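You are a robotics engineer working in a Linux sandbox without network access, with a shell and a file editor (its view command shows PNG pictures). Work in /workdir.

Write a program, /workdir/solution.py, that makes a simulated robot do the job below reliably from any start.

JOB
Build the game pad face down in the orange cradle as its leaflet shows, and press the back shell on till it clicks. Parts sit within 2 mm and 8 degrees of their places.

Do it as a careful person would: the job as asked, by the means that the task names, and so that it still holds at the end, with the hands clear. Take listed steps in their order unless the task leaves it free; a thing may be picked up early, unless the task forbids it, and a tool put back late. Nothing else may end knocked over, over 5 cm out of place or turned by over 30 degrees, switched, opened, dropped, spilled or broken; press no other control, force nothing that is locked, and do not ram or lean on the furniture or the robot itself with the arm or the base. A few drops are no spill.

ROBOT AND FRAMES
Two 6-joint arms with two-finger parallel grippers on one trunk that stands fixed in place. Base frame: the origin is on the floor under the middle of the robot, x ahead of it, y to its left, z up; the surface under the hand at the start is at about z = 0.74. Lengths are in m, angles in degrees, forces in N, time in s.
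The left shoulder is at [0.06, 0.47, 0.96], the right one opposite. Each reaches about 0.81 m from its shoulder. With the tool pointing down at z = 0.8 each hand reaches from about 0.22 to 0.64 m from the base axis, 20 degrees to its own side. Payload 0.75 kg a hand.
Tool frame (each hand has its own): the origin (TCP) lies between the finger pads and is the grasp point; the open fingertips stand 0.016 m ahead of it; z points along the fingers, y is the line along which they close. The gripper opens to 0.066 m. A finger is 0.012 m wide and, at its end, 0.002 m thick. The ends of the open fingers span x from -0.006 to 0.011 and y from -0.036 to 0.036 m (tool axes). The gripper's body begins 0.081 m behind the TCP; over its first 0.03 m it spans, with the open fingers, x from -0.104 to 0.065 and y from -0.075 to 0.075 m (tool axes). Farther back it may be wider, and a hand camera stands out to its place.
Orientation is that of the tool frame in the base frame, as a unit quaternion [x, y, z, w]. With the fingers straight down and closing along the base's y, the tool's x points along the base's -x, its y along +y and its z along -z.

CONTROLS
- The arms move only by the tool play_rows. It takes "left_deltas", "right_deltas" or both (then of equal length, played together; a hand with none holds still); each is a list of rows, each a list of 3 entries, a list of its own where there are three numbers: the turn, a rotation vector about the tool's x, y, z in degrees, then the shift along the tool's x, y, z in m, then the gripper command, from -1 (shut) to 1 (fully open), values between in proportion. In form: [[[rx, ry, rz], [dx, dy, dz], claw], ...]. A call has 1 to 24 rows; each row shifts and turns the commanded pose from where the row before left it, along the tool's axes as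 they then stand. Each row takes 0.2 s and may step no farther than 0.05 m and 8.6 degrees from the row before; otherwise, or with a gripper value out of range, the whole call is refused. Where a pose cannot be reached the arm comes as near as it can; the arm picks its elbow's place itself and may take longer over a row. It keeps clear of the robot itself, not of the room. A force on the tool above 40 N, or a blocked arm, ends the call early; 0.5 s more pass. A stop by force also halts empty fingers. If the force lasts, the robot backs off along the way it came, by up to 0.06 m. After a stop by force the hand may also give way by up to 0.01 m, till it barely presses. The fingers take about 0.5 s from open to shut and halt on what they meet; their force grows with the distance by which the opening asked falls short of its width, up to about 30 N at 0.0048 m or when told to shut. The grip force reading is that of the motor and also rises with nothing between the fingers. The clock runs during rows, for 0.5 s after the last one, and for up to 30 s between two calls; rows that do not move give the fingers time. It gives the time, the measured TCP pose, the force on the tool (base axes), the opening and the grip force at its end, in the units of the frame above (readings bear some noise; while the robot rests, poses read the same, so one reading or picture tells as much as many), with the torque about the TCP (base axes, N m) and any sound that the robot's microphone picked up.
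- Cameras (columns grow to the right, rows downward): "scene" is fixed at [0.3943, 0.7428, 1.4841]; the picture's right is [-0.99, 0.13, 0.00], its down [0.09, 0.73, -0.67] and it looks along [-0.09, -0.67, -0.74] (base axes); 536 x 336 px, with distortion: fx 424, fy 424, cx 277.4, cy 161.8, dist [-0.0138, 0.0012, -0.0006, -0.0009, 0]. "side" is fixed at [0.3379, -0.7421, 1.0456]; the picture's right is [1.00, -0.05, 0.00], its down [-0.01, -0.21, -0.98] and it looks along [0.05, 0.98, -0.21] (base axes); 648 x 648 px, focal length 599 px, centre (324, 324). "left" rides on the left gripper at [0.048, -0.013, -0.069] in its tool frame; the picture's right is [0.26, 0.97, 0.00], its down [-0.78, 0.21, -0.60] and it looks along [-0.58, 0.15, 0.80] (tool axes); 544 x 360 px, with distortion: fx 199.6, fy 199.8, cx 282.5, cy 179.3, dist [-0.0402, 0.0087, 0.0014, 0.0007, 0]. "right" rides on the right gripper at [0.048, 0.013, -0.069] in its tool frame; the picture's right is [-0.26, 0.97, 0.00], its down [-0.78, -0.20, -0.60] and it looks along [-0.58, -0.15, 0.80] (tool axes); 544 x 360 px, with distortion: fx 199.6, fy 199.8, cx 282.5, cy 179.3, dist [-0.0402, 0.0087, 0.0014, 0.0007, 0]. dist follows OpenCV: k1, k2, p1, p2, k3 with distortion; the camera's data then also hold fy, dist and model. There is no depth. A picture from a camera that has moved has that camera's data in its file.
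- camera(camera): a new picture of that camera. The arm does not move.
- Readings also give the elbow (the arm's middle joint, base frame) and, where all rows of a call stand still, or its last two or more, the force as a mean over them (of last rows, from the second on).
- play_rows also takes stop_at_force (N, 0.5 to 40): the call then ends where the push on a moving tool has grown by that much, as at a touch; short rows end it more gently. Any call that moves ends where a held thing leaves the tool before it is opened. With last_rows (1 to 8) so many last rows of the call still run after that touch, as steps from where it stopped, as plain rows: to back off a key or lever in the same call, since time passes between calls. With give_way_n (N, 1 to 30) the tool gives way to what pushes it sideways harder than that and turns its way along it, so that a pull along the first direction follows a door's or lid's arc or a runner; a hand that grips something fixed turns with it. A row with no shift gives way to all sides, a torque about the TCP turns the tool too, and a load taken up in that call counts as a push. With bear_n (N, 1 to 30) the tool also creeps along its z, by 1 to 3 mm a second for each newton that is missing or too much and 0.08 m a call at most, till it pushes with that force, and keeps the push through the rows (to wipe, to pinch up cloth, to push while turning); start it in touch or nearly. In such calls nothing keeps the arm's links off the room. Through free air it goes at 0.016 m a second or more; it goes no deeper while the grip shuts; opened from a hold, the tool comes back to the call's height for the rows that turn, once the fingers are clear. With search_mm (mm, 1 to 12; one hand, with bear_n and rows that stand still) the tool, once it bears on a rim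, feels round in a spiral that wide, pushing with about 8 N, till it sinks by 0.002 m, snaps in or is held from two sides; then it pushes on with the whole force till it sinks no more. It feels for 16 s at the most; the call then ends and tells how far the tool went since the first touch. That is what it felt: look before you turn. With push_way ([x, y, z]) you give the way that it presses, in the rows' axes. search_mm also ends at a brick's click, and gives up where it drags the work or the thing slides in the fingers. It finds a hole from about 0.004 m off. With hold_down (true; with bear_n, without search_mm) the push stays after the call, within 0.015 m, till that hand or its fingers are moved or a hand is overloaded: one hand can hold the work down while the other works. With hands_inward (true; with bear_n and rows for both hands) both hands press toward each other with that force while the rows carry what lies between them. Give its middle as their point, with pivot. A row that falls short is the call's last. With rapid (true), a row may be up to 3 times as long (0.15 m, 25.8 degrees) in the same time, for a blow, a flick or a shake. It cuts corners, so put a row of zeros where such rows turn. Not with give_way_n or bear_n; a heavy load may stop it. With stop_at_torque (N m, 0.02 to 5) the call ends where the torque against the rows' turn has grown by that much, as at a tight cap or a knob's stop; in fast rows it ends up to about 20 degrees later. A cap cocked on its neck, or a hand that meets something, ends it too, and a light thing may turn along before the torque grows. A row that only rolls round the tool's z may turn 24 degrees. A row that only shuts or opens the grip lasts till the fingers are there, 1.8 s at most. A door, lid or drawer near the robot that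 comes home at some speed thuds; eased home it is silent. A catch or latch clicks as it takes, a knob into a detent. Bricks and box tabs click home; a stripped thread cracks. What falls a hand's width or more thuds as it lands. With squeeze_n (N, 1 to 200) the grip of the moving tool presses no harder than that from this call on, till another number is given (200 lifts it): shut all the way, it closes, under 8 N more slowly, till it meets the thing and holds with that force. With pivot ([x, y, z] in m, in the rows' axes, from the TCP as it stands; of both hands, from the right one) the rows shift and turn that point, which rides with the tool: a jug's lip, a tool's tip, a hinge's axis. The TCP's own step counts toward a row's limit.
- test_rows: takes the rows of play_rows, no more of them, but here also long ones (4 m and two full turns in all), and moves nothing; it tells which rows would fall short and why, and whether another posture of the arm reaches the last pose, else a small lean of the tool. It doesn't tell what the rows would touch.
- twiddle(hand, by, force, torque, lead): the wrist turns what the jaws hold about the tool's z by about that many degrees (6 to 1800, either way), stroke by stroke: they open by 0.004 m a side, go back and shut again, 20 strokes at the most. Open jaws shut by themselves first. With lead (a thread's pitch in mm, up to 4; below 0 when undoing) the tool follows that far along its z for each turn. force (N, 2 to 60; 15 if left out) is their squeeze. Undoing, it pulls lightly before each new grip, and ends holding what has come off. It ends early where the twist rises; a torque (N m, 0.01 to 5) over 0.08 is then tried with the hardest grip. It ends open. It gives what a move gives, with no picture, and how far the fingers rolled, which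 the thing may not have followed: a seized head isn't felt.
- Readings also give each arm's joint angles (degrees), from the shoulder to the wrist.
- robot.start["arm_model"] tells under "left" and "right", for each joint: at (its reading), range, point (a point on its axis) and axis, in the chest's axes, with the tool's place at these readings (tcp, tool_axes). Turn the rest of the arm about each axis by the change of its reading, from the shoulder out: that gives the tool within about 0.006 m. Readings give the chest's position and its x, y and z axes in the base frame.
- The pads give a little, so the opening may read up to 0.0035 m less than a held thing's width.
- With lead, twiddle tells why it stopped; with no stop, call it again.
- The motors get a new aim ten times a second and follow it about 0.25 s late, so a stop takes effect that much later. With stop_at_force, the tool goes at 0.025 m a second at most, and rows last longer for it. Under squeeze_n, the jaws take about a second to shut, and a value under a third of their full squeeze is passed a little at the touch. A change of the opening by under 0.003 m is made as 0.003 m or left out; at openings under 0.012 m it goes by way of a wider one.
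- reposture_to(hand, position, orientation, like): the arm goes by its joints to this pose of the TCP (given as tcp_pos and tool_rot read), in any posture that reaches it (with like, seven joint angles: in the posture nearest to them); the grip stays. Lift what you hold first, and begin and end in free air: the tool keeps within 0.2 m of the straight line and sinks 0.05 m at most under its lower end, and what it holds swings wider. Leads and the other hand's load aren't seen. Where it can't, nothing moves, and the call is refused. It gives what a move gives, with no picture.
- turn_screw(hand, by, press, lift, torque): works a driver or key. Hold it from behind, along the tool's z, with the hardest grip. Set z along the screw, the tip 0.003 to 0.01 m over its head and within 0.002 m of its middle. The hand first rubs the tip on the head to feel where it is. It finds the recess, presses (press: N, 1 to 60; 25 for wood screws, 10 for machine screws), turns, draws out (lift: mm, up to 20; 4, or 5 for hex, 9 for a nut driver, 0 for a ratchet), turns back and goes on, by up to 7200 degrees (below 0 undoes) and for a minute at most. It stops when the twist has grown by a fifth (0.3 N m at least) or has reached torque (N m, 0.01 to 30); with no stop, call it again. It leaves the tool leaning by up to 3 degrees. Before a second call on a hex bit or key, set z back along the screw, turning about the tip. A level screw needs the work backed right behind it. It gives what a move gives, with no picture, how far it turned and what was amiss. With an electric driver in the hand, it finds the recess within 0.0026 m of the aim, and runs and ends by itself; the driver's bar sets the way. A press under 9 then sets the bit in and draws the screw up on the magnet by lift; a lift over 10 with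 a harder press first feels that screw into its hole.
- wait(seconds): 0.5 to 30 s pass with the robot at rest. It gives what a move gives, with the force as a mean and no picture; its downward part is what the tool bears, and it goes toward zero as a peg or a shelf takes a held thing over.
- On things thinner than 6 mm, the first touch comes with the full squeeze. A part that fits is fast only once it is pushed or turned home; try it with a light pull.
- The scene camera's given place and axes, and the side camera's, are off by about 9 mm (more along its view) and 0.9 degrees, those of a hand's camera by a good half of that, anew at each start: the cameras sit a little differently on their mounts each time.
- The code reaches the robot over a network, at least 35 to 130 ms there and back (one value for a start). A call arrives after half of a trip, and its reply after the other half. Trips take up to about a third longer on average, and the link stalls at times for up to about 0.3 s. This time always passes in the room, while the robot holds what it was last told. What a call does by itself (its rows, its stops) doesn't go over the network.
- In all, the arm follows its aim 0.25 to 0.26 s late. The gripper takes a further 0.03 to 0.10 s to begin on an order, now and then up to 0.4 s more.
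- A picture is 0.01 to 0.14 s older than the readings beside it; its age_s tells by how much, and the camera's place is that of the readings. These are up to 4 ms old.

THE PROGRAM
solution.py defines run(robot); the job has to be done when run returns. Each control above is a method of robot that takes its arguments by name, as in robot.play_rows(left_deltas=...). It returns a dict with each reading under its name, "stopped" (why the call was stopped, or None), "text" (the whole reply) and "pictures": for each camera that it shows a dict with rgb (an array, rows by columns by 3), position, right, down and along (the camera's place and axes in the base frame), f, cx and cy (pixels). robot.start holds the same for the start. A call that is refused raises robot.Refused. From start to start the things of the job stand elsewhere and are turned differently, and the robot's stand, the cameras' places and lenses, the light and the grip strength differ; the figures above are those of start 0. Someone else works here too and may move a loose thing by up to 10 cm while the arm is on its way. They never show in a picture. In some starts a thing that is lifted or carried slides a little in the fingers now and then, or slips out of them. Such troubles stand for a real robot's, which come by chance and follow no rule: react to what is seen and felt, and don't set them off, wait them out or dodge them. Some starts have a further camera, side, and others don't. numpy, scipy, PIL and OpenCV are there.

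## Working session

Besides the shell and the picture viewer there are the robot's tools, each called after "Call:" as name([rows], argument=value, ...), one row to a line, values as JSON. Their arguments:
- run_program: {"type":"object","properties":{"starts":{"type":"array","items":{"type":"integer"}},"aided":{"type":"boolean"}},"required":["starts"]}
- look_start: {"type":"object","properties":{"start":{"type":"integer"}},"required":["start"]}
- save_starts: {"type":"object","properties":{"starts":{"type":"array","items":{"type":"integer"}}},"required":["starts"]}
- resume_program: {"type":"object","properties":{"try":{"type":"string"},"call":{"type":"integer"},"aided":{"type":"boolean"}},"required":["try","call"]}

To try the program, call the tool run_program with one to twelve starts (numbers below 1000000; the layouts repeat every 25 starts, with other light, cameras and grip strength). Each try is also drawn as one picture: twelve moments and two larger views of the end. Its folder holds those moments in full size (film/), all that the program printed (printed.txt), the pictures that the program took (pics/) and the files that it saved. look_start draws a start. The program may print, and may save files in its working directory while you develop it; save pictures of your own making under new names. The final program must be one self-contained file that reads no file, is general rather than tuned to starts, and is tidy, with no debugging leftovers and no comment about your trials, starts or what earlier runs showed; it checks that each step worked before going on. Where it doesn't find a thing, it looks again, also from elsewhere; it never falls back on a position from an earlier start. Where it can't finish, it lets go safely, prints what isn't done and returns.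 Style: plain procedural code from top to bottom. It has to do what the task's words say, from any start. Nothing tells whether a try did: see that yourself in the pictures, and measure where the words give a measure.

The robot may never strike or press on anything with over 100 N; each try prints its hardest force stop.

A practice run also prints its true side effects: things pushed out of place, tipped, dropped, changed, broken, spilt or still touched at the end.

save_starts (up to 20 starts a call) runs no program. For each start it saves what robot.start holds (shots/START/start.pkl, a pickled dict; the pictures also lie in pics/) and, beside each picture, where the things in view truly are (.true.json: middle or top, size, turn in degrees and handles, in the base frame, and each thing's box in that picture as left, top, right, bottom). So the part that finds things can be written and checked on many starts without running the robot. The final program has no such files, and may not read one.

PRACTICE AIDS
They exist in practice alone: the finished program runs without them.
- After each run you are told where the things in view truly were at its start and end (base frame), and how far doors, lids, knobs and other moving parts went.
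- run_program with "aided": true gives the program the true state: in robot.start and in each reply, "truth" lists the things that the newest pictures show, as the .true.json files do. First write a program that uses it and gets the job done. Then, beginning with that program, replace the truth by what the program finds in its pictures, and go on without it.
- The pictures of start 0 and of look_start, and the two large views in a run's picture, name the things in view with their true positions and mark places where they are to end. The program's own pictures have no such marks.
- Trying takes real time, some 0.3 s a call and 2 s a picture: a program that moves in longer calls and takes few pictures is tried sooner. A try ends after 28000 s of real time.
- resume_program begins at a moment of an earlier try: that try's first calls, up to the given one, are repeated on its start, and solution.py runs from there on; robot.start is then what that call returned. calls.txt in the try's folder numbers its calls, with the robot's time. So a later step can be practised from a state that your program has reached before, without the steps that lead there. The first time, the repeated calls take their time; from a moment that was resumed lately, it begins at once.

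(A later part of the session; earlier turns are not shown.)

```bash
cd /workdir && ls && ls runs | tail -20 && export OMP_NUM_THREADS=1 OPENBLAS_NUM_THREADS=1 && python tools/dropsum.py 033 2>&1 | cut -c1-300 | head -80
```

```text
exp
pics
runs
shots
solution.py
src
start0
tools
v
031_start421
031_start422
032_start400
032_start401
032_start402
032_start403
032_start404
032_start405
032_start406
032_start407
032_start408
032_start409
033_start405
033_start406
033_start409
033_start411
033_start412
033_start413
033_start414
033_start415
start405 61 first menu key  TRUE [531, 41, 761] y91 t0 L75 pw15.0g8t2/2 c g OK
start405 125 second menu key  TRUE [531, 16, 763] y-116 t64 L139 pw13.8g8t65/20 c D pw2.0g5t64/21 M L168 pw9.4g4t58/12 c D pw9.4g8t0/1 c g OK
start405 230 direction key  TRUE [514, -10, 755] y90 t0 L244 pw30.0g4t1/5 c STOP st259 TRUE [510, -16, 760] y88 t2 no shellno pw58.0g8t2/1 c g shellOK
start405 363 teal button  TRUE [521, 72, 763] y9 t44 OK L379 pw15.0g8t36/1 c g OK
start405 448 white button  TRUE [523, 70, 755] y-119 t0 OK pw15.0g8t80/3 c g OK
start405 520 purple button  TRUE [523, 68, 770] y168 t0 no OK L540 L592 GAVE UP677
start406 135 first menu key  TRUE [468, -66, 758] y-102 t80 L150 pw2.0g5t84/16 c STOP st164 TRUE [480, -62, 761] y129 t82 L228 pw9.4g4t82/11 F236 pw9.4g4t84/25 c D pw9.4g4t84/16 c g OK
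start406 307 second menu key  TRUE [474, -83, 761] y92 t0 L322 pw15.0g8t4/0 c g OK
start406 392 direction key  TRUE [468, -120, 767] y92 t0 L406 pw30.0g8t1/0 c g OK
start406 446 orange button  TRUE [470, -21, 768] y-44 t0 L460 pw15.0g8t1/0 c g OK
start406 502 teal button  TRUE [474, -10, 755] y-45 t0 L516 pw11.1g4t177/19 c D pw11.1g8t180/18 c D pw15.0g8t80/3 c g no OK
start406 629 purple button  TRUE [459, -24, 768] y151 t0 OK OK L651 pw15.0g8t2/0 c g OK
start409 121 first menu key  TRUE [467, -46, 761] y172 t82 L135 pw13.8g4t82/24 c D pw15.0g8t80/5 c D pw9.4g8t0/0 c g OK
start409 246 second menu key  TRUE [452, -56, 755] y91 t0 L260 pw9.4g4t84/11 c D pw9.4g8t0/0 c g OK
start409 363 orange button  TRUE [577, 45, 747] y65 t0 pw15.0g8t0/0 c g OK
start409 441 white button  TRUE [473, -9, 755] y67 t0 L455 pw15.0g8t50/5 c g OK
start409 500 purple button  TRUE [473, -30, 755] y55 t0 L514 pw15.0g4t38/3 c g OK
start411 106 second menu key  TRUE [476, -51, 761] y-174 t82 L120 pw2.0g5t80/39 F127 pw2.0g5t82/43 F137 pw2.0g5t82/45 F147 GAVE UP148
start412 61 first menu key  TRUE [461, 32, 762] y58 t108 L75 pw11.4g4t107/14 c D pw15.0g8t80/5 c D pw15.0g8t0/0 c g OK
start412 160 second menu key  TRUE [452, 44, 755] y-90 t0 pw2.0g5t80/22 c D pw15.0g8t80/4 c g OK
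start412 234 direction key  TRUE [463, -11, 764] y-90 t34 L248 pw30.0g8t33/1 c g OK
start412 312 orange button  TRUE [454, 73, 763] y-15 t44 L326 pw15.0g8t49/1 c g OK
start413 60 first menu key  TRUE [398, 33, 747] y-172 t180 pw11.4g8t180/19 c D pw15.0g4t100/11 M pw15.0g8t80/5 c D pw15.0g8t0/0 c g OK
start413 156 second menu key  TRUE [452, 44, 755] y-89 t0 L170 pw11.4g4t105/52 F178 pw11.4g4t107/54 F188 pw11.4g4t107/55 F203 pw2.0g5t107/58 M L215 pw2.0g5t81/40 c D pw15.0g8t80/4 c g g g OK
start413 311 direction key  TRUE [459, 2, 767] y111 t0 L325 pw30.0g8t1/0 c STOP st337 TRUE [452, 29, 771] y-47 t165 no no no L364 pw9.4g4t13/9 c D WEDGED 381 STILL S383 pw9.4g8t1/0 M L396 pw15.0g4t41/4 M L407 pw11.4g8t132/13 M L418 pw9.4g8t55/3 M L429 pw11.4g8t128/13 M L440 pw15.0g8t48/2 M L495 pw9.
start414 61 first menu key  TRUE [339, -31, 744] y153 t80 pw15.0g8t80/14 c D pw15.0g8t80/4 c g OK
start414 156 second menu key  TRUE [446, -73, 763] y-89 t70 L170 pw15.0g8t71/8 c D pw15.0g8t80/4 c g OK
start414 257 direction key  TRUE [463, -95, 767] y29 t0 L271 pw30.0g8t2/0 c g OK
start414 316 orange button  TRUE [480, -61, 761] y26 t81 L330 pw2.0g5t80/16 c D pw15.0g8t80/4 c g OK
start415 62 first menu key  TRUE [524, 20, 762] y160 t44 L76 pw5.2g8t130/17 GAVE UP79
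```

```bash
cd /workdir && wc -l src/* && cat src/h_plan.py
```

```text
   141 src/a_kin.py
    60 src/b_mesh.py
   146 src/c_models.py
   268 src/d_vision.py
    93 src/e_belief.py
   386 src/f_seeing.py
   244 src/g_moving.py
   196 src/h_plan.py
   547 src/i_job.py
  2081 total

# ---------------------------------------------------------------- choosing a hand and a grasp

LEANS = (0, 10, -10, 19, -19, 27, -27, 34, -34, 40, -40, 46, -46)
TOPPLED_LEANS = LEANS + tuple(range(54, 307, 14))
WIDEST, TAKING_GAPE, LEAVING_GAPE = 0.066, 0.008, 0.0035
RELAY_COST = 3


def tip_height(pose, opening=0.0):
    """Height of the lowest corner of the fingertips."""
    return float(apply(pose, at_height(box(2 * FINGERTIP[0], opening, FINGERTIP[0]), FINGERTIP[2]))[:, 2].min())


def foot_of(part):
    return float(apply(where(part), part.mesh.start)[:, 2].min())


def is_toppled(part):
    return part.kind == "key" and tilt_of(where(part)) > 30


def make_grasp(pose, width, cost, seating_cost=np.inf, gape=TAKING_GAPE):
    """The tool's pose in a part's frame, the width gripped, the costs, and how much wider the fingers open."""
    return SimpleNamespace(pose=pose, width=width, cost=cost, seating_cost=seating_cost, gape=gape)


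def biting(depth):
    """The tool pose whose fingertips have come from above and passed the origin by this much."""
    return DOWN @ shift(*depth * UP - FINGERTIP)


def usual_grasps(part):
    grasps = []
    for (x, y, z, turn, width), lean in product(part.grips, TOPPLED_LEANS if is_toppled(part) else LEANS):
        off_centre = (x / 35) ** 2 + ((y - part.grips[0][1]) / 12) ** 2 * (turn % 180 == 90)
        pose = shift(x * MM, y * MM, z * MM) @ rot("z", turn) @ rot("y", lean) @ biting(part.bite * MM)
        hidden_stem = (part.name == "direction key") * min(max(lean + 10, 0) / 7, 3)
        grasps.append(make_grasp(shift(0, 0, max(0, part.floor * MM - tip_height(pose))) @ pose, width * MM, off_centre,
                                 hidden_stem + (wrap(lean) / (29 if part.kind == "key" else 34)) ** 4))
    return grasps


def toppled_grasps(key):
    """A toppled key may also be taken by its stem, by one arm of a cross-shaped stem, or by its two ends."""
    grasps, stem = [], np.ptp(key.mesh.start[key.mesh.start[:, 2] == 0], axis=0)
    for lean in range(90, 271, 15):
        holds = [(0, 0, stem[1]), (0, 90, stem[0])][key.turns > 2:]
        holds += [(0.011 * np.sign(181 - lean), 0, 0.0083)] * (key.name == "direction key")
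        grasps += [make_grasp(shift(x, 0, 0.004) @ rot("z", turn) @ rot("y", lean) @ biting(0.0035), width, 2)
                   for x, turn, width in holds]
    return grasps + [make_grasp(shift(*key.size * UP / 2) @ way @ biting(0.0035), key.size[2], 2) for way in edgewise(key)]


def edgewise(key):
    return [rot("x", side) @ rot("y", lean) for side in (90, -90) for lean in range(0, 360 // key.turns, 15)]


def grasps_of(part):
    """Ways to hold a part. In a tight place a key is held less deep, off its middle, or by the rim of its flange."""
    grasps = usual_grasps(part) + (toppled_grasps(part) if is_toppled(part) else [])
    if part.kind == "key" and part.upset:
        grasps += [make_grasp(grasp.pose @ shift(aside * MM, 0, -2 * MM), grasp.width, grasp.cost + 3 + abs(aside) / 2,
                              np.inf if aside else grasp.seating_cost, 0.004)
                   for grasp in grasps for aside in (0, 3, -3)]
    for way in edgewise(part) * is_toppled(part):
        rim = way @ biting(0.0025 - np.max(part.mesh.start @ way[:3, 2]))
        grasps.append(make_grasp(shift(0, 0, part.size[2] - MM) @ rim, 2 * MM, 7, gape=0.005))
    return grasps


def obstacles(job, part):
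    """Height maps: of what is known, of that with a slope round it, and of a heap on all but the bare mat."""
    stumps = cv2.morphologyEx(np.uint8(job.stumps), cv2.MORPH_OPEN, np.ones((3, 3), np.uint8))
    known = np.maximum(height_map(job, part), np.float32(TABLE_Z + STUMP_HEIGHT * stumps))
    unknown = ~job.bare & (widened(height_map(job), 5) < TABLE_Z + MM)
    depth = cv2.distanceTransform(np.uint8(unknown), cv2.DIST_L2, 3)
    sloped = np.max([widened(known, reach) - 1.2 * MM * (reach - 1) for reach in range(1, 6)], axis=0)
    return widened(known - 2 * MM * (known < TABLE_Z + MM), 1), sloped, widened(TABLE_Z + np.minimum(2 * MM * depth, 0.2), 4)


def strain(arm, pose, points, maps):
    """How near a tool pose comes to the arm's limits and to obstacles; infinite if it can't be taken."""
    q = joints_for(arm.hand, pose)
    room = np.minimum(np.minimum(q, q - arm.errors[:6]) - JOINT_LOW, JOINT_HIGH - q + arm.errors[:6])
    if room.min() < 0:
        return np.inf
    points = apply(pose, points)
    hard, near, heap = (-clearance(heights, points) - 2 * MM for heights in maps)
    stand = np.hypot(*np.maximum(points[:, ::2] - (STAND_FRONT, STAND_TOP), 0).T).min()
    if hard > 0.01 or stand < 0.004:
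        return np.inf
    return float(np.maximum(0, 1 - room / (10, 10, 35, 50, 25, 15)) ** 2 @ (1, 1, 5, 1, 2, 1) + max(0, 5 - stand / 0.003)
                 + (tilt_of(DOWN @ pose) / 40) ** 2 + (hard > 0) * (12 + 3 * hard / MM) + np.clip(near / 0.003 + 0.7, 0, 2.5) + np.clip(heap / 0.01, 0, 3))


def bad_luck(job, pose):
    """A cost for a tool pose that is like those at which a look or a grasp has failed."""
    return sum(3 * np.exp(-(angle_between(pose, failed) / 30) ** 2 - (norm((pose - failed)[:3, 3]) / 0.015) ** 2)
               for failed in job.failed)


def alike_turns(part):
    return [rot("z", turn) for turn in np.arange(part.turns) * 360 / part.turns]


def strains_at(job, part, pose, grasps, gape, maps):
    """Strain of each arm, with each grasp, at each of the part's equivalent turns."""
    turned, strains = pose @ np.array(alike_turns(part)), np.full((2, len(grasps), part.turns), np.inf)
    for choice, grasp in enumerate(grasps):
        points, tools = hand_points(min(grasp.width + min(gape, grasp.gape), WIDEST)), turned @ grasp.pose
        for turn in np.flatnonzero(tools[:, 2, 2] < -0.3):
            strains[:, choice, turn] = [strain(arm, tools[turn], points, maps) for arm in job.arms]
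            strains[:, choice, turn] += bad_luck(job, tools[turn])
    return strains


def base_of(job, part):
    return job.cradle if part is job.shell else job.shell


def footprint(job, part):
    """The cells of the map that come free when a part is lifted. Under pads and the board there may be rests."""
    own = (height_map(job) > TABLE_Z + MM) & (height_map(job, part) < TABLE_Z + MM)
    return grow(own, 2 * FREE_MARGIN + 2) & (part.kind in ("shell", "lid", "key")) & (part.parent is None)


def free_spots(job, part, yaws, margin=0.013):
    """Poses on the bare mat with room for a part and the fingers round it."""
    others = height_map(job, part) > TABLE_Z + MM
    free = (job.free | footprint(job, part)) & ~grow(others, FREE_MARGIN)
    room = (cv2.distanceTransform(np.uint8(free), cv2.DIST_L2, 3) + FREE_MARGIN) * MM
    spine = np.outer(np.linspace(-0.5, 0.5, 9), (abs(part.size[0] - part.size[1]), 0, 0))
    spots = [shift(x, y, TABLE_Z) @ rot("z", yaw)
             for x, y, yaw in product(np.arange(0.24, 0.58, 0.012), np.arange(-0.3, 0.3, 0.012), yaws)]
    return [spot for spot in spots if room[cells(apply(spot, spine))].min() > part.size[1] / 2 + margin]


def relay_spots(job, part, seat, hands):
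    """Some different poses on the mat, in easy reach of these hands, at which to take a new hold of a part."""
    extras = range(0, 360, 60) if is_toppled(part) else (0, 45, -45, 90) if part.turns <= 2 else (0,)
    start, chosen, yaws = middle_of(part), [], [yaw_of(seat) + extra for extra in extras]
    spots = is_toppled(part) and free_spots(job, part, yaws, 0.032) or free_spots(job, part, yaws)
    for spot in sorted(spots, key=lambda spot: 0.1 * norm(spot[:2, 3] - start[:2])
                       + max(abs(norm(spot[:2, 3] - SHOULDER[hand][:2]) - 0.5) for hand in hands)):
        if len(chosen) < 18 and all(apart(spot, other) > 0.035 or angle_between(spot, other) > 1 for other in chosen):
            chosen.append(spot)
    return chosen


def best_relay(job, part, seat, grasps, maps, first, last):
    """The costs, for each hand and grasp, of going by way of the best spot on the mat, and the pose at that spot.
    A toppled key that can't be set upright at once is laid on its side, turned so that it can be next time."""
    def costs_at(spot, tilt, wanted):
        pose, costs = spot @ laid_down(part, rot("x", tilt)), np.full(first.shape, np.inf)
        chosen = [grasp for grasp, keep in zip(grasps, wanted) if keep]
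        costs[:, wanted] = strains_at(job, part, pose, chosen, TAKING_GAPE, maps).min(axis=2)
        return costs

    takes, seats = first.min(axis=0) < first.min() + 12, last.min(axis=0) < last.min() + 12
    righting = np.array([grasp.cost + (tilt_of(DOWN @ grasp.pose) / 40) ** 4 for grasp in grasps])
    tilts = [0] + [100] * is_toppled(part) + [180] * (tilt_of(where(part)) > 130)
    delay, choices = RELAY_COST / (35 if foot_of(part) < TABLE_Z + 0.004 else 100), [(first + np.inf, None)]
    for spot in relay_spots(job, part, seat, [HANDS[costs.min(axis=1).argmin()] for costs in (first, last)]):
        upright = (costs_at(spot, 0, seats) + last).min()
        lying = is_toppled(part) and (costs_at(spot, 80, righting < 2) + righting).min()
        choices += [(first + costs_at(spot, tilt, takes) + upright + (tilt > 0 and lying + delay * tilt) + RELAY_COST,
                     spot @ laid_down(part, rot("x", tilt))) for tilt in tilts]
    return min(choices, key=lambda choice: choice[0].min())


def make_plan(job, part):
    """The hand and grasp that take a part to its seat or, if no one grasp does that well, to a spot in between."""
    grasps, maps, start = grasps_of(part), obstacles(job, part), where(part)
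    seat = where(base_of(job, part)) @ shift(0, 0, part.let_go * MM) @ part.seat
    taking = strains_at(job, part, start, grasps, TAKING_GAPE, maps)
    for hand, choice, turn in np.argwhere(taking < np.inf):
        arm, pose = job.arms[hand], start @ rot("z", turn * 360 / part.turns) @ grasps[choice].pose
        taking[hand, choice, turn] += 0.3 * arm.parked + 0.5 * np.sqrt(angle_between(where(arm), pose) / 180)
    seating = strains_at(job, part, seat, grasps, LEAVING_GAPE, maps).min(axis=2)
    holding = np.array([grasp.cost for grasp in grasps])
    first, last = taking.min(axis=2) + holding, seating + [grasp.seating_cost for grasp in grasps]
    best, best_spot = first + last, None
    if best.min() > first.min() + (last + holding).min() + RELAY_COST + 0.5:
        costs, spot = best_relay(job, part, seat, grasps, maps, first, last + holding)
        if costs.min() < best.min():
            best, best_spot = costs, spot
    if best.min() == np.inf:
        return None
    hand, choice = np.unravel_index(best.argmin(), best.shape)
    grasp, turn = grasps[choice], alike_turns(part)[taking[hand, choice].argmin()]
    note("plan", part.name, HANDS[hand], f"w{grasp.width*1e3:.1f} g{grasp.gape*1e3:.0f} c{grasp.cost:.1f}", "lean", round(tilt_of(DOWN @ grasp.pose)), "tilt", round(tilt_of(start)), "cost", best.min(), "spot", None if best_spot is None else (best_spot[:2, 3], round(tilt_of(best_spot))), "q", joints_for(HANDS[hand], start @ turn @ grasp.pose).round())  #dev
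    return SimpleNamespace(arm=job.arms[hand], grasp=turn @ grasp.pose, width=grasp.width, opening=grasp.width + grasp.gape,
                           spot=best_spot, start=start, strain=seating[hand, choice])
```

```bash
cd /workdir && cat src/i_job.py
```

```text
# ---------------------------------------------------------------- looking round

# Where a hand looks from: x, y toward its own side, z, and how far the tool leans back.
FIRST_ROUND = ((0.33, 0.15, 1.0, 15), (0.40, 0.2, 1.0, 12), (0.46, 0.15, 1.0, 2))
CLOSER_ROUND = ((0.52, 0.3, 0.94, -8), (0.40, 0.32, 0.93, 8), (0.28, 0.3, 0.93, 12), (0.27, 0.08, 0.92, 8),
                (0.35, 0.08, 0.92, 5), (0.42, 0.1, 0.92, 0), (0.5, 0.12, 0.92, -12))


def survey_pose(arm, x, y, z, lean):
    side = np.sign(SHOULDER[arm.hand][1])
    return shift(x, y * side, z) @ rot("y", lean) @ rot("z", -15 * side) @ DOWN


def survey_from(job, arm, spot):
    arm.claw = 1.0
    travel(job, arm, survey_pose(arm, *spot))
    view = look(job, arm)
    for part in sorted(job.parts, key=lambda part: (part.pose is None, -part.size.prod())):
        if part.pose is None:
            discover(job, view, part)
        elif not part.done:
            track(job, view, part)
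    note_mat(job, view)


def look_at(job, arm, part):
    """A picture of a loose part. One that was upset may lie in the assembly, so that is followed as well."""
    view = look(job, arm)
    if part.upset:
        track(job, view, base_of(job, part))
    return view


def seek_at(job, arm, part, spot):
    """Look for a part at and round a spot on the table, from one side after another."""
    waist, arm.claw, shots = joints_for(arm.hand, spot @ DOWN)[0], 1.0, []
    for turn, distance, slant in ((0, 0.19, 42), (80, 0.13, 28), (0, 0.13, 28), (-80, 0.13, 28)):
        like = shift(*spot[:2, 3], 0.88) @ rot("z", waist) @ rot("y", -12) @ rot("z", turn) @ DOWN
        travel(job, arm, side_view(job, arm, spot[:3, 3] + 0.02 * UP, like, distance, slant))
        view = look_at(job, arm, part)
        if discover(job, view, part) or recognise(job, view, part, spot, 0.025):
            part.sure = False
            return
        shots.append(make_shot(job, view, part))
    if part.kind == "key" and part.upset:
        locate(job, part, shots[1:], spot)


def search(job, part):
    """Look for a part where it was last seen, then over the whole table, then closely at patches of its colour."""
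    arms = sorted(job.arms, key=lambda arm: arm.parked)
    if part.pose is None and part.missed and not often_missed(part, part.missed[-1]):
        seek_at(job, arms[0], part, part.missed[-1])
    for spots, arm in product((FIRST_ROUND, CLOSER_ROUND), arms):
        for spot in spots:
            if part.pose is None:
                survey_from(job, arm, spot)
    hints = part.hints
    while part.pose is None and hints:
        spot = max(hints, key=lambda hint: sum(apart(hint, other) < 0.025 for other in hints))
        hints = [hint for hint in hints if apart(hint, spot) > 0.025]
        seek_at(job, job.arms[int(spot[1, 3] < 0)], part, spot)
    return part.pose is not None


def find(job, part):
    """Search for a part. If that is in vain, start afresh and allow that it was knocked over."""
    if search(job, part):
        return True
    part.touched, part.upset, part.missed, part.hints = True, True, part.missed[-1:], []
    return search(job, part)


def side_view(job, arm, middle, like, nearest=0.14, slant=42):
    """A tool pose, turned about like this one, from which the camera sees a point closely and aslant."""
    maps, points = obstacles(job, None), hand_points(WIDEST)
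    fingers = apply(arm.eye, points)
    fingers /= np.linalg.norm(fingers, axis=1, keepdims=True)
    choices = []
    for bearing, distance, tip in product(range(0, 360, 20), nearest + np.array([0, 0.02, 0.04]), (0, -15, 15, -30, 30)):
        axes, way = like @ rot("y", tip), (rot("z", bearing) @ rot("y", slant))[:3, 2]
        pose = make_pose((axes @ inverse(arm.eye))[:3, :3], middle + distance * way) @ arm.eye
        ray = apply(arm.eye @ inverse(pose), middle) / distance
        if abs(ray[0]) < ray[2] and -0.6 < ray[1] / ray[2] < 0.35 and np.max(fingers @ ray) < np.cos(np.radians(14)):
            behind = job.bare[cells(middle - np.outer(np.arange(5, 45) * MM, way))]
            choices.append((strain(arm, shift(0, 0, -0.022) @ pose, points, maps) + 25 * distance + abs(tip) / 50
                            + norm(ray[:2]) - 2 * behind.mean() + bad_luck(job, pose), pose))
    cost, pose = min(choices, key=lambda choice: choice[0], default=(np.inf, None))
    return pose if cost < np.inf else like


def inspect(job, arm, part):
    """Look closely at a loose part. If it isn't where it was, seek it in the rest of the picture."""
    view, spot = look_at(job, arm, part), spot_under(part)
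    share = 0.45 if part.upset and part.kind == "key" else min(share_for(part), 0.62)
    if not (part.sure and track(job, view, part, share) or recognise(job, view, part, spot)):
        part.sure = part.upset and not part.sure and track(job, view, part, share_for(part))
        if not part.sure:
            note("MOVED", part.name, truth_of(part))  #dev
            job.failed.append(where(arm))
            lose(job, part)
            discover(job, view, part)
    note_stumps(job, view)
    return part.pose is not None


# ---------------------------------------------------------------- picking up

def hover_over(job, part):
    """Bring a hand over a part, with the part in plain view there. Gives the plan for taking it, or None."""
    arm, job.stumps[:] = None, False
    for _ in range(6):
        plan = make_plan(job, part)
        if plan is None:
            return None
        hover = where(part) @ plan.grasp @ shift(0, 0, -0.04)
        if (plan.arm is arm and part.sure and angle_between(hover, where(arm)) < 12
                and norm(hover[:3, 3] - where(arm)[:3, 3]) < 0.02 and arm.claw == claw_for(plan.opening)):
            return plan
        arm = plan.arm
        if not part.sure and (part.size[0] < 0.1 or part.missed):
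            arm.claw = 1.0
            travel(job, arm, side_view(job, arm, middle_of(part), hover))
        else:
            if arm.claw != claw_for(plan.opening):
                set_jaws(job, arm, plan.opening)
            if not travel(job, arm, hover):
                job.failed.append(where(part) @ plan.grasp)
        if not inspect(job, arm, part):
            return None
    return None


def close_on(job, plan, part):
    """Shut the fingers on a part. False, with the fingers open again, if they don't hold it."""
    arm = plan.arm
    set_jaws(job, arm, 0, part.squeeze)
    note("closed", arm.opening * 1e3, "of", plan.width * 1e3, "force", job.reply[arm.hand + "_gripper_force"], job.reply[arm.hand + "_contact_force"])  #dev
    arm.empty_at = min(0.004, plan.width / 5)
    if not max(plan.width - 0.0045, arm.empty_at) < arm.opening < plan.width + 0.002:
        set_jaws(job, arm, plan.opening)
        return False
    planned = inverse(plan.grasp)
    slip = to_twist(shift(*-FINGERTIP) @ relative(job, arm, part)[0] @ plan.grasp @ shift(*FINGERTIP))
    held = shift(*FINGERTIP) @ from_twist(slip * (1, 1, 0, 1, 0, 1)) @ shift(*-FINGERTIP) @ planned
    suppose(job, part, held, grip_doubt(held, (2, 2, 1.5), (0.7, 0.2, 0.6)), arm)
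    return True


def grip_doubt(held, degrees, millimetres):
    """Covariance of a held part's pose, from how it may turn and slide between the fingertips."""
    change = adjoint(inverse(held) @ shift(*FINGERTIP - (0, 0, 0.002)))
    return change @ variance(degrees, millimetres) @ change.T


def pick_up(job, plan, part):
    """Take hold of a part and lift it a little. False, with the hand drawn back, if that fails."""
    arm, goal = plan.arm, where(part) @ plan.grasp
    top = max(apply(where(part), part.mesh.start)[:, 2].max(), TABLE_Z + STUMP_HEIGHT)
    nudge(job, arm, goal @ shift(0, 0, (top + 0.005 - tip_height(goal)) / goal[2, 2]))
    if track(job, look_at(job, arm, part), part, 0.45):
        goal, place, part.touched = where(part) @ plan.grasp, footprint(job, part), True
        sunk = TABLE_Z + 0.003 - tip_height(goal, arm.opening)
        gauge = make_gauge(shift(*FINGERTIP), (0.8, 1.5, 1.5), (1.0, 0.8, 1.0) if part.kind == "key" else 1.3)
        if settle(job, arm, shift(0, 0, max(sunk, 0)) @ goal, gauge, 5):
            if sunk > 0:
                nudge(job, arm, goal, touching=True)
                note("tips over table", (tip_height(where(arm)) - TABLE_Z) * 1e3, "part", height_over(part, shift(0, 0, TABLE_Z)), tilt_of(where(part)))  #dev
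            if close_on(job, plan, part):
                job.free |= place
                part.missed.clear()
                nudge(job, arm, shift(0, 0, 0.012) @ where(arm))
                watch_load(job, arm, part)
                return True
    note("FAILED PICK")  #dev
    job.failed += [goal, goal @ shift(*2 * FINGERTIP[:2], 0) @ rot("z", 180)]
    nudge(job, arm, goal @ shift(0, 0, -0.03))
    part.sure = False
    return False


# ---------------------------------------------------------------- putting down

def watch_load(job, arm, part):
    """Look at the assembly and at how the held part sits in the fingers, where it may have slid."""
    view = look(job, arm)
    for mark in [other for other in job.parts if other.done and other.kind == "pad"] + [base_of(job, part)]:
        track(job, view, mark)
    loosen(job, part, grip_doubt(part.pose, (0.5, 1, 0.5), (0.15, 0.05, 0.15)))
    if not track(job, view, part):
        note("SLIPPED?", truth_of(part))  #dev
        slide = grip_doubt(part.pose, (2, 6, 2), (2, 0.2, 2))
        loosen(job, part, slide)
        if not track(job, view, part, 0.75, 0.42):
            loosen(job, part, -slide)


def tool_for(part, pose, height=0.0):
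    """The tool pose that holds a part so many millimetres over a pose."""
    return shift(0, 0, height * MM) @ pose @ inverse(part.pose)


def easiest_turn(job, arm, part, pose, limit):
    """Of the turns of a held part that look alike at this pose, the one of least strain; None if over the limit."""
    maps, points = obstacles(job, part), hand_points(min(arm.opening + LEAVING_GAPE, WIDEST))
    costs = []
    for turn in alike_turns(part):
        tool = tool_for(part, pose @ turn)
        cost = strain(arm, tool, points, maps)
        if cost < limit:
            costs.append((cost + bad_luck(job, tool) + 0.002 * norm(joints_for(arm.hand, tool) - arm.q), turn))
    return min(costs, key=lambda entry: entry[0], default=(0, None))[1]


def load_gauge(part, play, height):
    """Gauge for a held part: within play (mm) sideways at its ends, within height (mm), and about level."""
    half = part.size / 2 / MM
    tilts = np.minimum(np.degrees(1.2 / half[1::-1]), 2.5)
    return make_gauge(part.pose, np.r_[tilts, min(np.degrees(1.4 * play / half[0]), 4)], (play, play, height))


def lower(job, arm, part, aim):
    """Lower a held part step by step. True if it has gone into its guides, False if something holds it up."""
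    height = min(height_over(part, aim), part.gate + 0.5)
    while True:
        nudge(job, arm, tool_for(part, aim, max(height - 3, part.lowest)), touching=True)
        before, height = height, height_over(part, aim)
        note("   lower", to_twist(inverse(aim) @ where(part)) * _U, job.reply[arm.hand + "_contact_force"])  #dev
        if height < part.let_go + 0.5 or height > before - 1:
            return height < part.inside


def feel_gate(job, part, seat):
    """The held part has come to rest on its guides: that tells its height better than the pictures do."""
    pose, matrix = relative(job, base_of(job, part), part)
    matrix, miss = pose[2:3, :3] @ matrix[3:], seat[2, 3] + (part.gate - 0.2) * MM - pose[2, 3]
    if miss ** 2 < 9 * (matrix @ job.doubt @ matrix.T).item() + MM ** 2:
        information = np.eye(1) / (0.5 * MM) ** 2
        correct(job, matrix, information, information[0] * miss, 0)


def feed_in(job, arm, part, seat):
    """Line a held part up, lower it, and feel for its guides where it rests on them. True once it is in them."""
    base = base_of(job, part)
    settle(job, arm, tool_for(part, where(base) @ seat, part.gate + 3), load_gauge(part, 1.5 * part.play, 2), 3)
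    note("at gate", to_twist(inverse(where(base) @ seat) @ where(part)) * _U, truth_of(part))  #dev
    if lower(job, arm, part, where(base) @ seat):
        return True
    if part.kind == "key" or height_over(part, where(base) @ seat) > part.gate + 0.5:
        feel_gate(job, part, seat)
    aim, outward = where(base) @ seat, rot("z", arm.q[0])[:3, 0] * MM
    level = height_over(part, aim)
    for offset in (-0.7, -1.8, -0.5, 0.7, 1.9):
        rub(job, arm, tool_for(part, shift(*offset * outward) @ aim, level))
        note("   rub", to_twist(inverse(aim) @ where(part)) * _U, job.reply[arm.hand + "_contact_force"])  #dev
        if height_over(part, aim) < level - 0.8:
            if lower(job, arm, part, aim):
                return True
            level = height_over(part, aim)
    return False


def height_over(part, pose):
    return float(where(part)[2, 3] - pose[2, 3]) / MM


def let_go(job, arm, part, parent):
    """Open the fingers a little and draw the hand back. What stays caught on them is set back and freed."""
    attach(job, part, parent)
    low, opening = where(arm), arm.opening + LEAVING_GAPE + 0.5 * MM if arm.opening < 0.05 else WIDEST
    for _ in range(3):
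        set_jaws(job, arm, opening)
        if job.reply[arm.hand + "_gripper_force"] > 3.5:
            note("STILL SQUEEZING")  #dev
            set_jaws(job, arm, opening + 0.003)
        nudge(job, arm, shift(0, 0, 0.015) @ where(arm) @ shift(0, 0, -0.015))
        set_jaws(job, arm, WIDEST)
        if arm.opening > 0.05:
            return
        note("WEDGED", arm.opening)  #dev
        opening = arm.opening - 0.004
        nudge(job, arm, shift(0, 0, 0.003) @ low, touching=True)


def put_down(job, plan, part):
    """Set a held part down: at the planned spot, or at a free one near by, or else where it came from."""
    arm, spot = plan.arm, plan.start
    spots = sorted(free_spots(job, part, [yaw_of(where(part))]), key=lambda free: apart(free, where(part)))
    for choice in ([] if plan.spot is None else [plan.spot]) + spots[:200:10]:
        turn = easiest_turn(job, arm, part, choice, 25 if choice is plan.spot else 8)
        if turn is not None:
            spot = choice @ turn
            break
    travel(job, arm, tool_for(part, spot, 12))
    watch_load(job, arm, part)
    nudge(job, arm, tool_for(part, spot, -1), touching=True)
    note("put down at", height_over(part, spot), truth_of(part))  #dev
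    let_go(job, arm, part, None)
    part.sure = False


def put_in(job, plan, part):
    """Bring a held part into its seat and let go of it there. False, still holding it, if it won't go in."""
    arm, base = plan.arm, base_of(job, part)

    def seating_turn():
        return easiest_turn(job, arm, part, shift(0, 0, part.let_go * MM) @ where(base) @ part.seat, plan.strain + 8)

    turn = seating_turn()
    if turn is None:
        return False
    seat = part.seat @ turn
    if part.size[0] > 0.1:
        aside = where(base)[:3, 1] * -0.045 * np.sign(where(base)[0, 1])
        travel(job, arm, shift(*aside) @ tool_for(part, where(base) @ seat, part.gate + 30))
        watch_load(job, arm, part)
        nudge(job, arm, tool_for(part, where(base) @ seat, part.gate + 20))
    else:
        travel(job, arm, tool_for(part, where(base) @ seat, part.gate + 22))
        watch_load(job, arm, part)
    for twist in (0, 1, -1, 0):
        twisted = seat @ rot("z", twist * np.degrees(2.4 * part.play * MM / max(part.size[0], 0.03)))
        nudge(job, arm, tool_for(part, where(base) @ twisted, part.gate + 7))
        watch_load(job, arm, part)
        if angle_between(part.pose, inverse(plan.grasp)) > 6 and seating_turn() is None:
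            break
        entered = feed_in(job, arm, part, twisted)
        if base is job.shell:
            loosen(job, base, variance((0, 0, 0.3), (0.5, 0.5, 0)))
        if entered:
            let_go(job, arm, part, base)
            return True
        nudge(job, arm, shift(0, 0, 0.005) @ where(arm), touching=True)
        loosen(job, part, grip_doubt(part.pose, (0.5, 3, 0.5), (0.3, 0.05, 0.3)))
    job.failed.append(where(base) @ seat @ plan.grasp)
    return False


def seen_in_place(job, view, part):
    """Follow a part at its seat. A key needs more proof: its empty hole, or itself askew in it, looks much alike."""
    if part.kind != "key":
        return track(job, view, part)
    top = colour_at(view, part, circle(5), part.size[2] / MM)
    return top.sum() > 0.33 * sum(PAINT[part.paint]) and track(job, view, part, 0.82)


def check_seat(job, arm, part):
    """Look from the side at a part that was let go at its seat. It is done if it is seen lying in it."""
    base, seat, hand, part.done = base_of(job, part), part.seat, where(arm), False
    for turn in (0, -60 * np.sign(arm.q[5])):
        top = apply(where(base) @ seat, part.size * UP)
        travel(job, arm, side_view(job, arm, top, hand @ rot("z", turn), 0.2 if part.kind == "lid" else 0.14))
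        view = look(job, arm)
        for height in (0, part.gate / 2, part.gate):
            suppose(job, part, shift(0, 0, height * MM) @ seat, variance((2, 2, 2), (0.5, 0.5, 1.5)), base)
            if height == 0:
                base.sure = track(job, view, job.cradle if part.kind == "lid" else base)
            part.sure = seen_in_place(job, view, part)
            if part.sure:
                miss = to_twist(inverse(seat) @ part.pose)
                part.done = norm(miss[3:]) < 0.0016 and norm(miss[:2] * part.size[1::-1]) < 0.003
                note("RESULT", part.name, part.done, miss * _U, truth_of(part))  #dev
                break
        if part.done:
            return True
    if not part.sure:
        note("RESULT", part.name, "unseen", truth_of(part))  #dev
        lose(job, part)
    return False


def touch_top(job, arm, part, x=0.0):
    """Set the shut fingers down on a part that lies in the assembly."""
    maps, points, top = obstacles(job, part), hand_points(0), apply(where(part), (x, 0, part.size[2]))
    poses = [make_pose((rot("z", arm.q[0]) @ rot("y", -lean) @ rot("z", turn) @ DOWN)[:3, :3], top) @ shift(*-FINGERTIP)
             for lean in range(0, 40, 5) for turn in (0, 90, -90)]
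    pose = min(poses, key=lambda pose: strain(arm, pose, points, maps) + (tilt_of(DOWN @ pose) / 25) ** 2)
    arm.claw = -1.0
    travel(job, arm, shift(0, 0, 0.025) @ pose)
    track(job, look(job, arm), part if part.kind == "lid" else job.shell)
    pose = shift(*apply(where(part), (x, 0, part.size[2])) - top) @ pose
    nudge(job, arm, shift(0, 0, pose[2, 3] + FINGERTIP @ pose[2, :3] - tip_height(pose)) @ pose, touching=True)


def press_home(job, arm, lid):
    """Press on the back shell, harder and harder, until it clicks."""
    for x in (0, -0.04, 0.04):
        touch_top(job, arm, lid, x)
        way = joint_slopes(arm, arm.q)[3:] @ pressing(arm)
        way /= norm(way)
        for force in (14, 20, 26, 32):
            play(job, arm, [arm.command] * 8, bear_n=float(-force * where(arm)[2, :3] @ way), push_way=way.tolist())
            arm.in_step = False
            note("PRESS", x, force, job.reply[arm.hand + "_contact_force"], apply(inverse(where(lid)) @ where(arm), FINGERTIP) * 1e3)  #dev
            if "snap" in job.reply["text"] or "click" in job.reply["text"]:
                return True
    return False


def read_rings(job, arm):
    """Give each button the hole whose ring has its colour."""
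    travel(job, arm, side_view(job, arm, apply(where(job.shell), (-0.045, 0, 0.009)), where(arm)))
    view = look(job, arm)
    track(job, view, job.shell)
    misfit = []
    for hole in BUTTON_HOLES:
        colour = colour_at(view, job.shell, circle(14.8, *hole), 9.1)
        misfit.append({paint: norm(tone(colour) - tone(PAINT[paint])) ** 2 for paint in BUTTON_COLOURS})
    order = min(permutations(BUTTON_COLOURS), key=lambda order: sum(ring[paint] for ring, paint in zip(misfit, order)))
    note("RINGS", order, np.array([list(ring.values()) for ring in misfit]).round(2).tolist())  #dev
    job.shell.mesh = make_mesh(front_shell_faces(order))
    for part in job.parts:
        if part.name.endswith("button"):
            part.seat[:2, 3] = np.array(BUTTON_HOLES[order.index(part.paint)]) * MM


# ---------------------------------------------------------------- the job

MOST_TRIES = 20


def begin(robot):
    """Set up the two arms, the parts and the filter."""
    arms, parts = [], make_parts()
    for index, hand in enumerate(HANDS):
        reading = read_pose(robot.start, hand)
        arms.append(SimpleNamespace(
            kind="arm", hand=hand, slot=len(ARM_DOUBT) * index + np.arange(len(ARM_DOUBT)),
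            errors=np.zeros(len(ARM_DOUBT)), q=joints_for(hand, reading), command=reading, in_step=False,
            parked=False, opening=robot.start[hand + "_gripper_width"], claw=1.0, empty_at=0.0, eye_quality=-1.0,
            lead=LEAD.copy(), lead_doubt=np.diag(LEAD_DOUBT.ravel() ** 2), learnt_at=np.zeros(6)))
        calibrate_camera(arms[-1], robot.start["pictures"][hand])
    for index, part in enumerate(parts):
        part.slot = 2 * len(ARM_DOUBT) + 6 * index + np.arange(6)
    return SimpleNamespace(robot=robot, reply=robot.start, arms=arms, parts=parts, cradle=parts[0],
                           shell=parts[1], bare=np.zeros(MAP_SIZE, bool), free=np.zeros(MAP_SIZE, bool),
                           stumps=np.zeros(MAP_SIZE, bool), failed=[], riders=[],
                           doubt=np.diag(np.r_[ARM_DOUBT, ARM_DOUBT, np.zeros(6 * len(parts))] ** 2))


def move_part(job, plan, part):
    """Carry out one plan. True if the part was let go at its seat."""
    try:
        if not pick_up(job, plan, part):
            return False
        if plan.spot is None and put_in(job, plan, part):
            return True
        put_down(job, plan, part)
    except Dropped:
        note("LOST", part.name, truth_of(part))  #dev
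        let_go(job, plan.arm, part, None)
        if apart(where(part), where(base_of(job, part)) @ part.seat) < 0.004:
            return True
        lose(job, part)
    return False


def review(job, arm, latest):
    """Look over the assembly again. What has left its seat is no longer done."""
    arm.claw = 1.0
    travel(job, arm, side_view(job, arm, middle_of(job.shell), survey_pose(arm, *FIRST_ROUND[-1]), 0.16))
    view, riders = look(job, arm), [part for part in job.parts if part.done and part.parent is job.shell]
    job.shell.sure = track(job, view, job.shell)
    unseen = [part for part in riders if not seen_in_place(job, view, part)]
    note("REVIEW", job.shell.sure, [part.name for part in unseen if lies_open(job, part)])  #dev
    if job.shell.sure or check_seat(job, arm, job.shell):
        for part in unseen[::-1]:
            if lies_open(job, part):
                check_seat(job, arm, part)
        return
    job.riders = riders + [latest] * (not latest.done and (latest.pose is None or latest.parent is job.shell))
    for part in job.riders:
        part.done = False
        suppose(job, part, None, 0)


def lies_open(job, part):
    return clearance(height_map(job, part), apply(where(part), [part.size * UP])) > -MM


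def restore_riders(job):
    """The front shell is back in the cradle: until they are looked at, take the parts it held to be in it."""
    while job.riders:
        part = job.riders.pop()
        part.done = True
        suppose(job, part, part.seat, variance(1, 0.5), job.shell)


def advance(job, part):
    """One try at bringing a part into its seat, or to a spot from which it can get there."""
    plan = hover_over(job, part)
    if plan is None:
        return
    if not (move_part(job, plan, part) and check_seat(job, plan.arm, part)):
        if plan.spot is None and part.kind in ("key", "pad", "board"):
            review(job, plan.arm, part)
        return
    job.failed.clear()
    if part.kind == "lid":
        part.done = press_home(job, plan.arm, part)
    elif part is job.shell and not job.riders:
        read_rings(job, plan.arm)
    elif part is job.shell or still_to_do(job)[0].kind in ("pad", "board"):
        restore_riders(job)
        review(job, plan.arm, part)


def look_round(job):
    """Get a first view of the table with both hands. False if the cradle can't be found."""
    for arm, spot in product(job.arms[::-1], FIRST_ROUND):
        survey_from(job, arm, spot)
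    if not search(job, job.cradle):
        return False
    if yaw_of(job.cradle.pose) > 0:
        job.shell.seat = job.shell.seat @ rot("z", 180)
    return True


def still_to_do(job):
    return [part for part in job.parts if part is not job.cradle and not part.done]


def assemble(job):
    """Fit the parts in the leaflet's order, until all are in or one can't be found or fitted."""
    while still_to_do(job):
        part = still_to_do(job)[0]
        if not part.tries: checkpoint(job, part)  #dev
        part.tries += 1
        if part.tries > MOST_TRIES or not find(job, part):
            return
        advance(job, part)


def run(robot):
    job = begin(robot)
    if look_round(job):
        assemble(job)
    for arm in job.arms:
        if not arm.parked:
            travel(job, arm, PARK[arm.hand])
    if still_to_do(job):
        print("The game pad is not finished. Not fitted:", ", ".join(part.name for part in still_to_do(job)))
    else:
        print("The game pad is built and its back shell has clicked home.")
```

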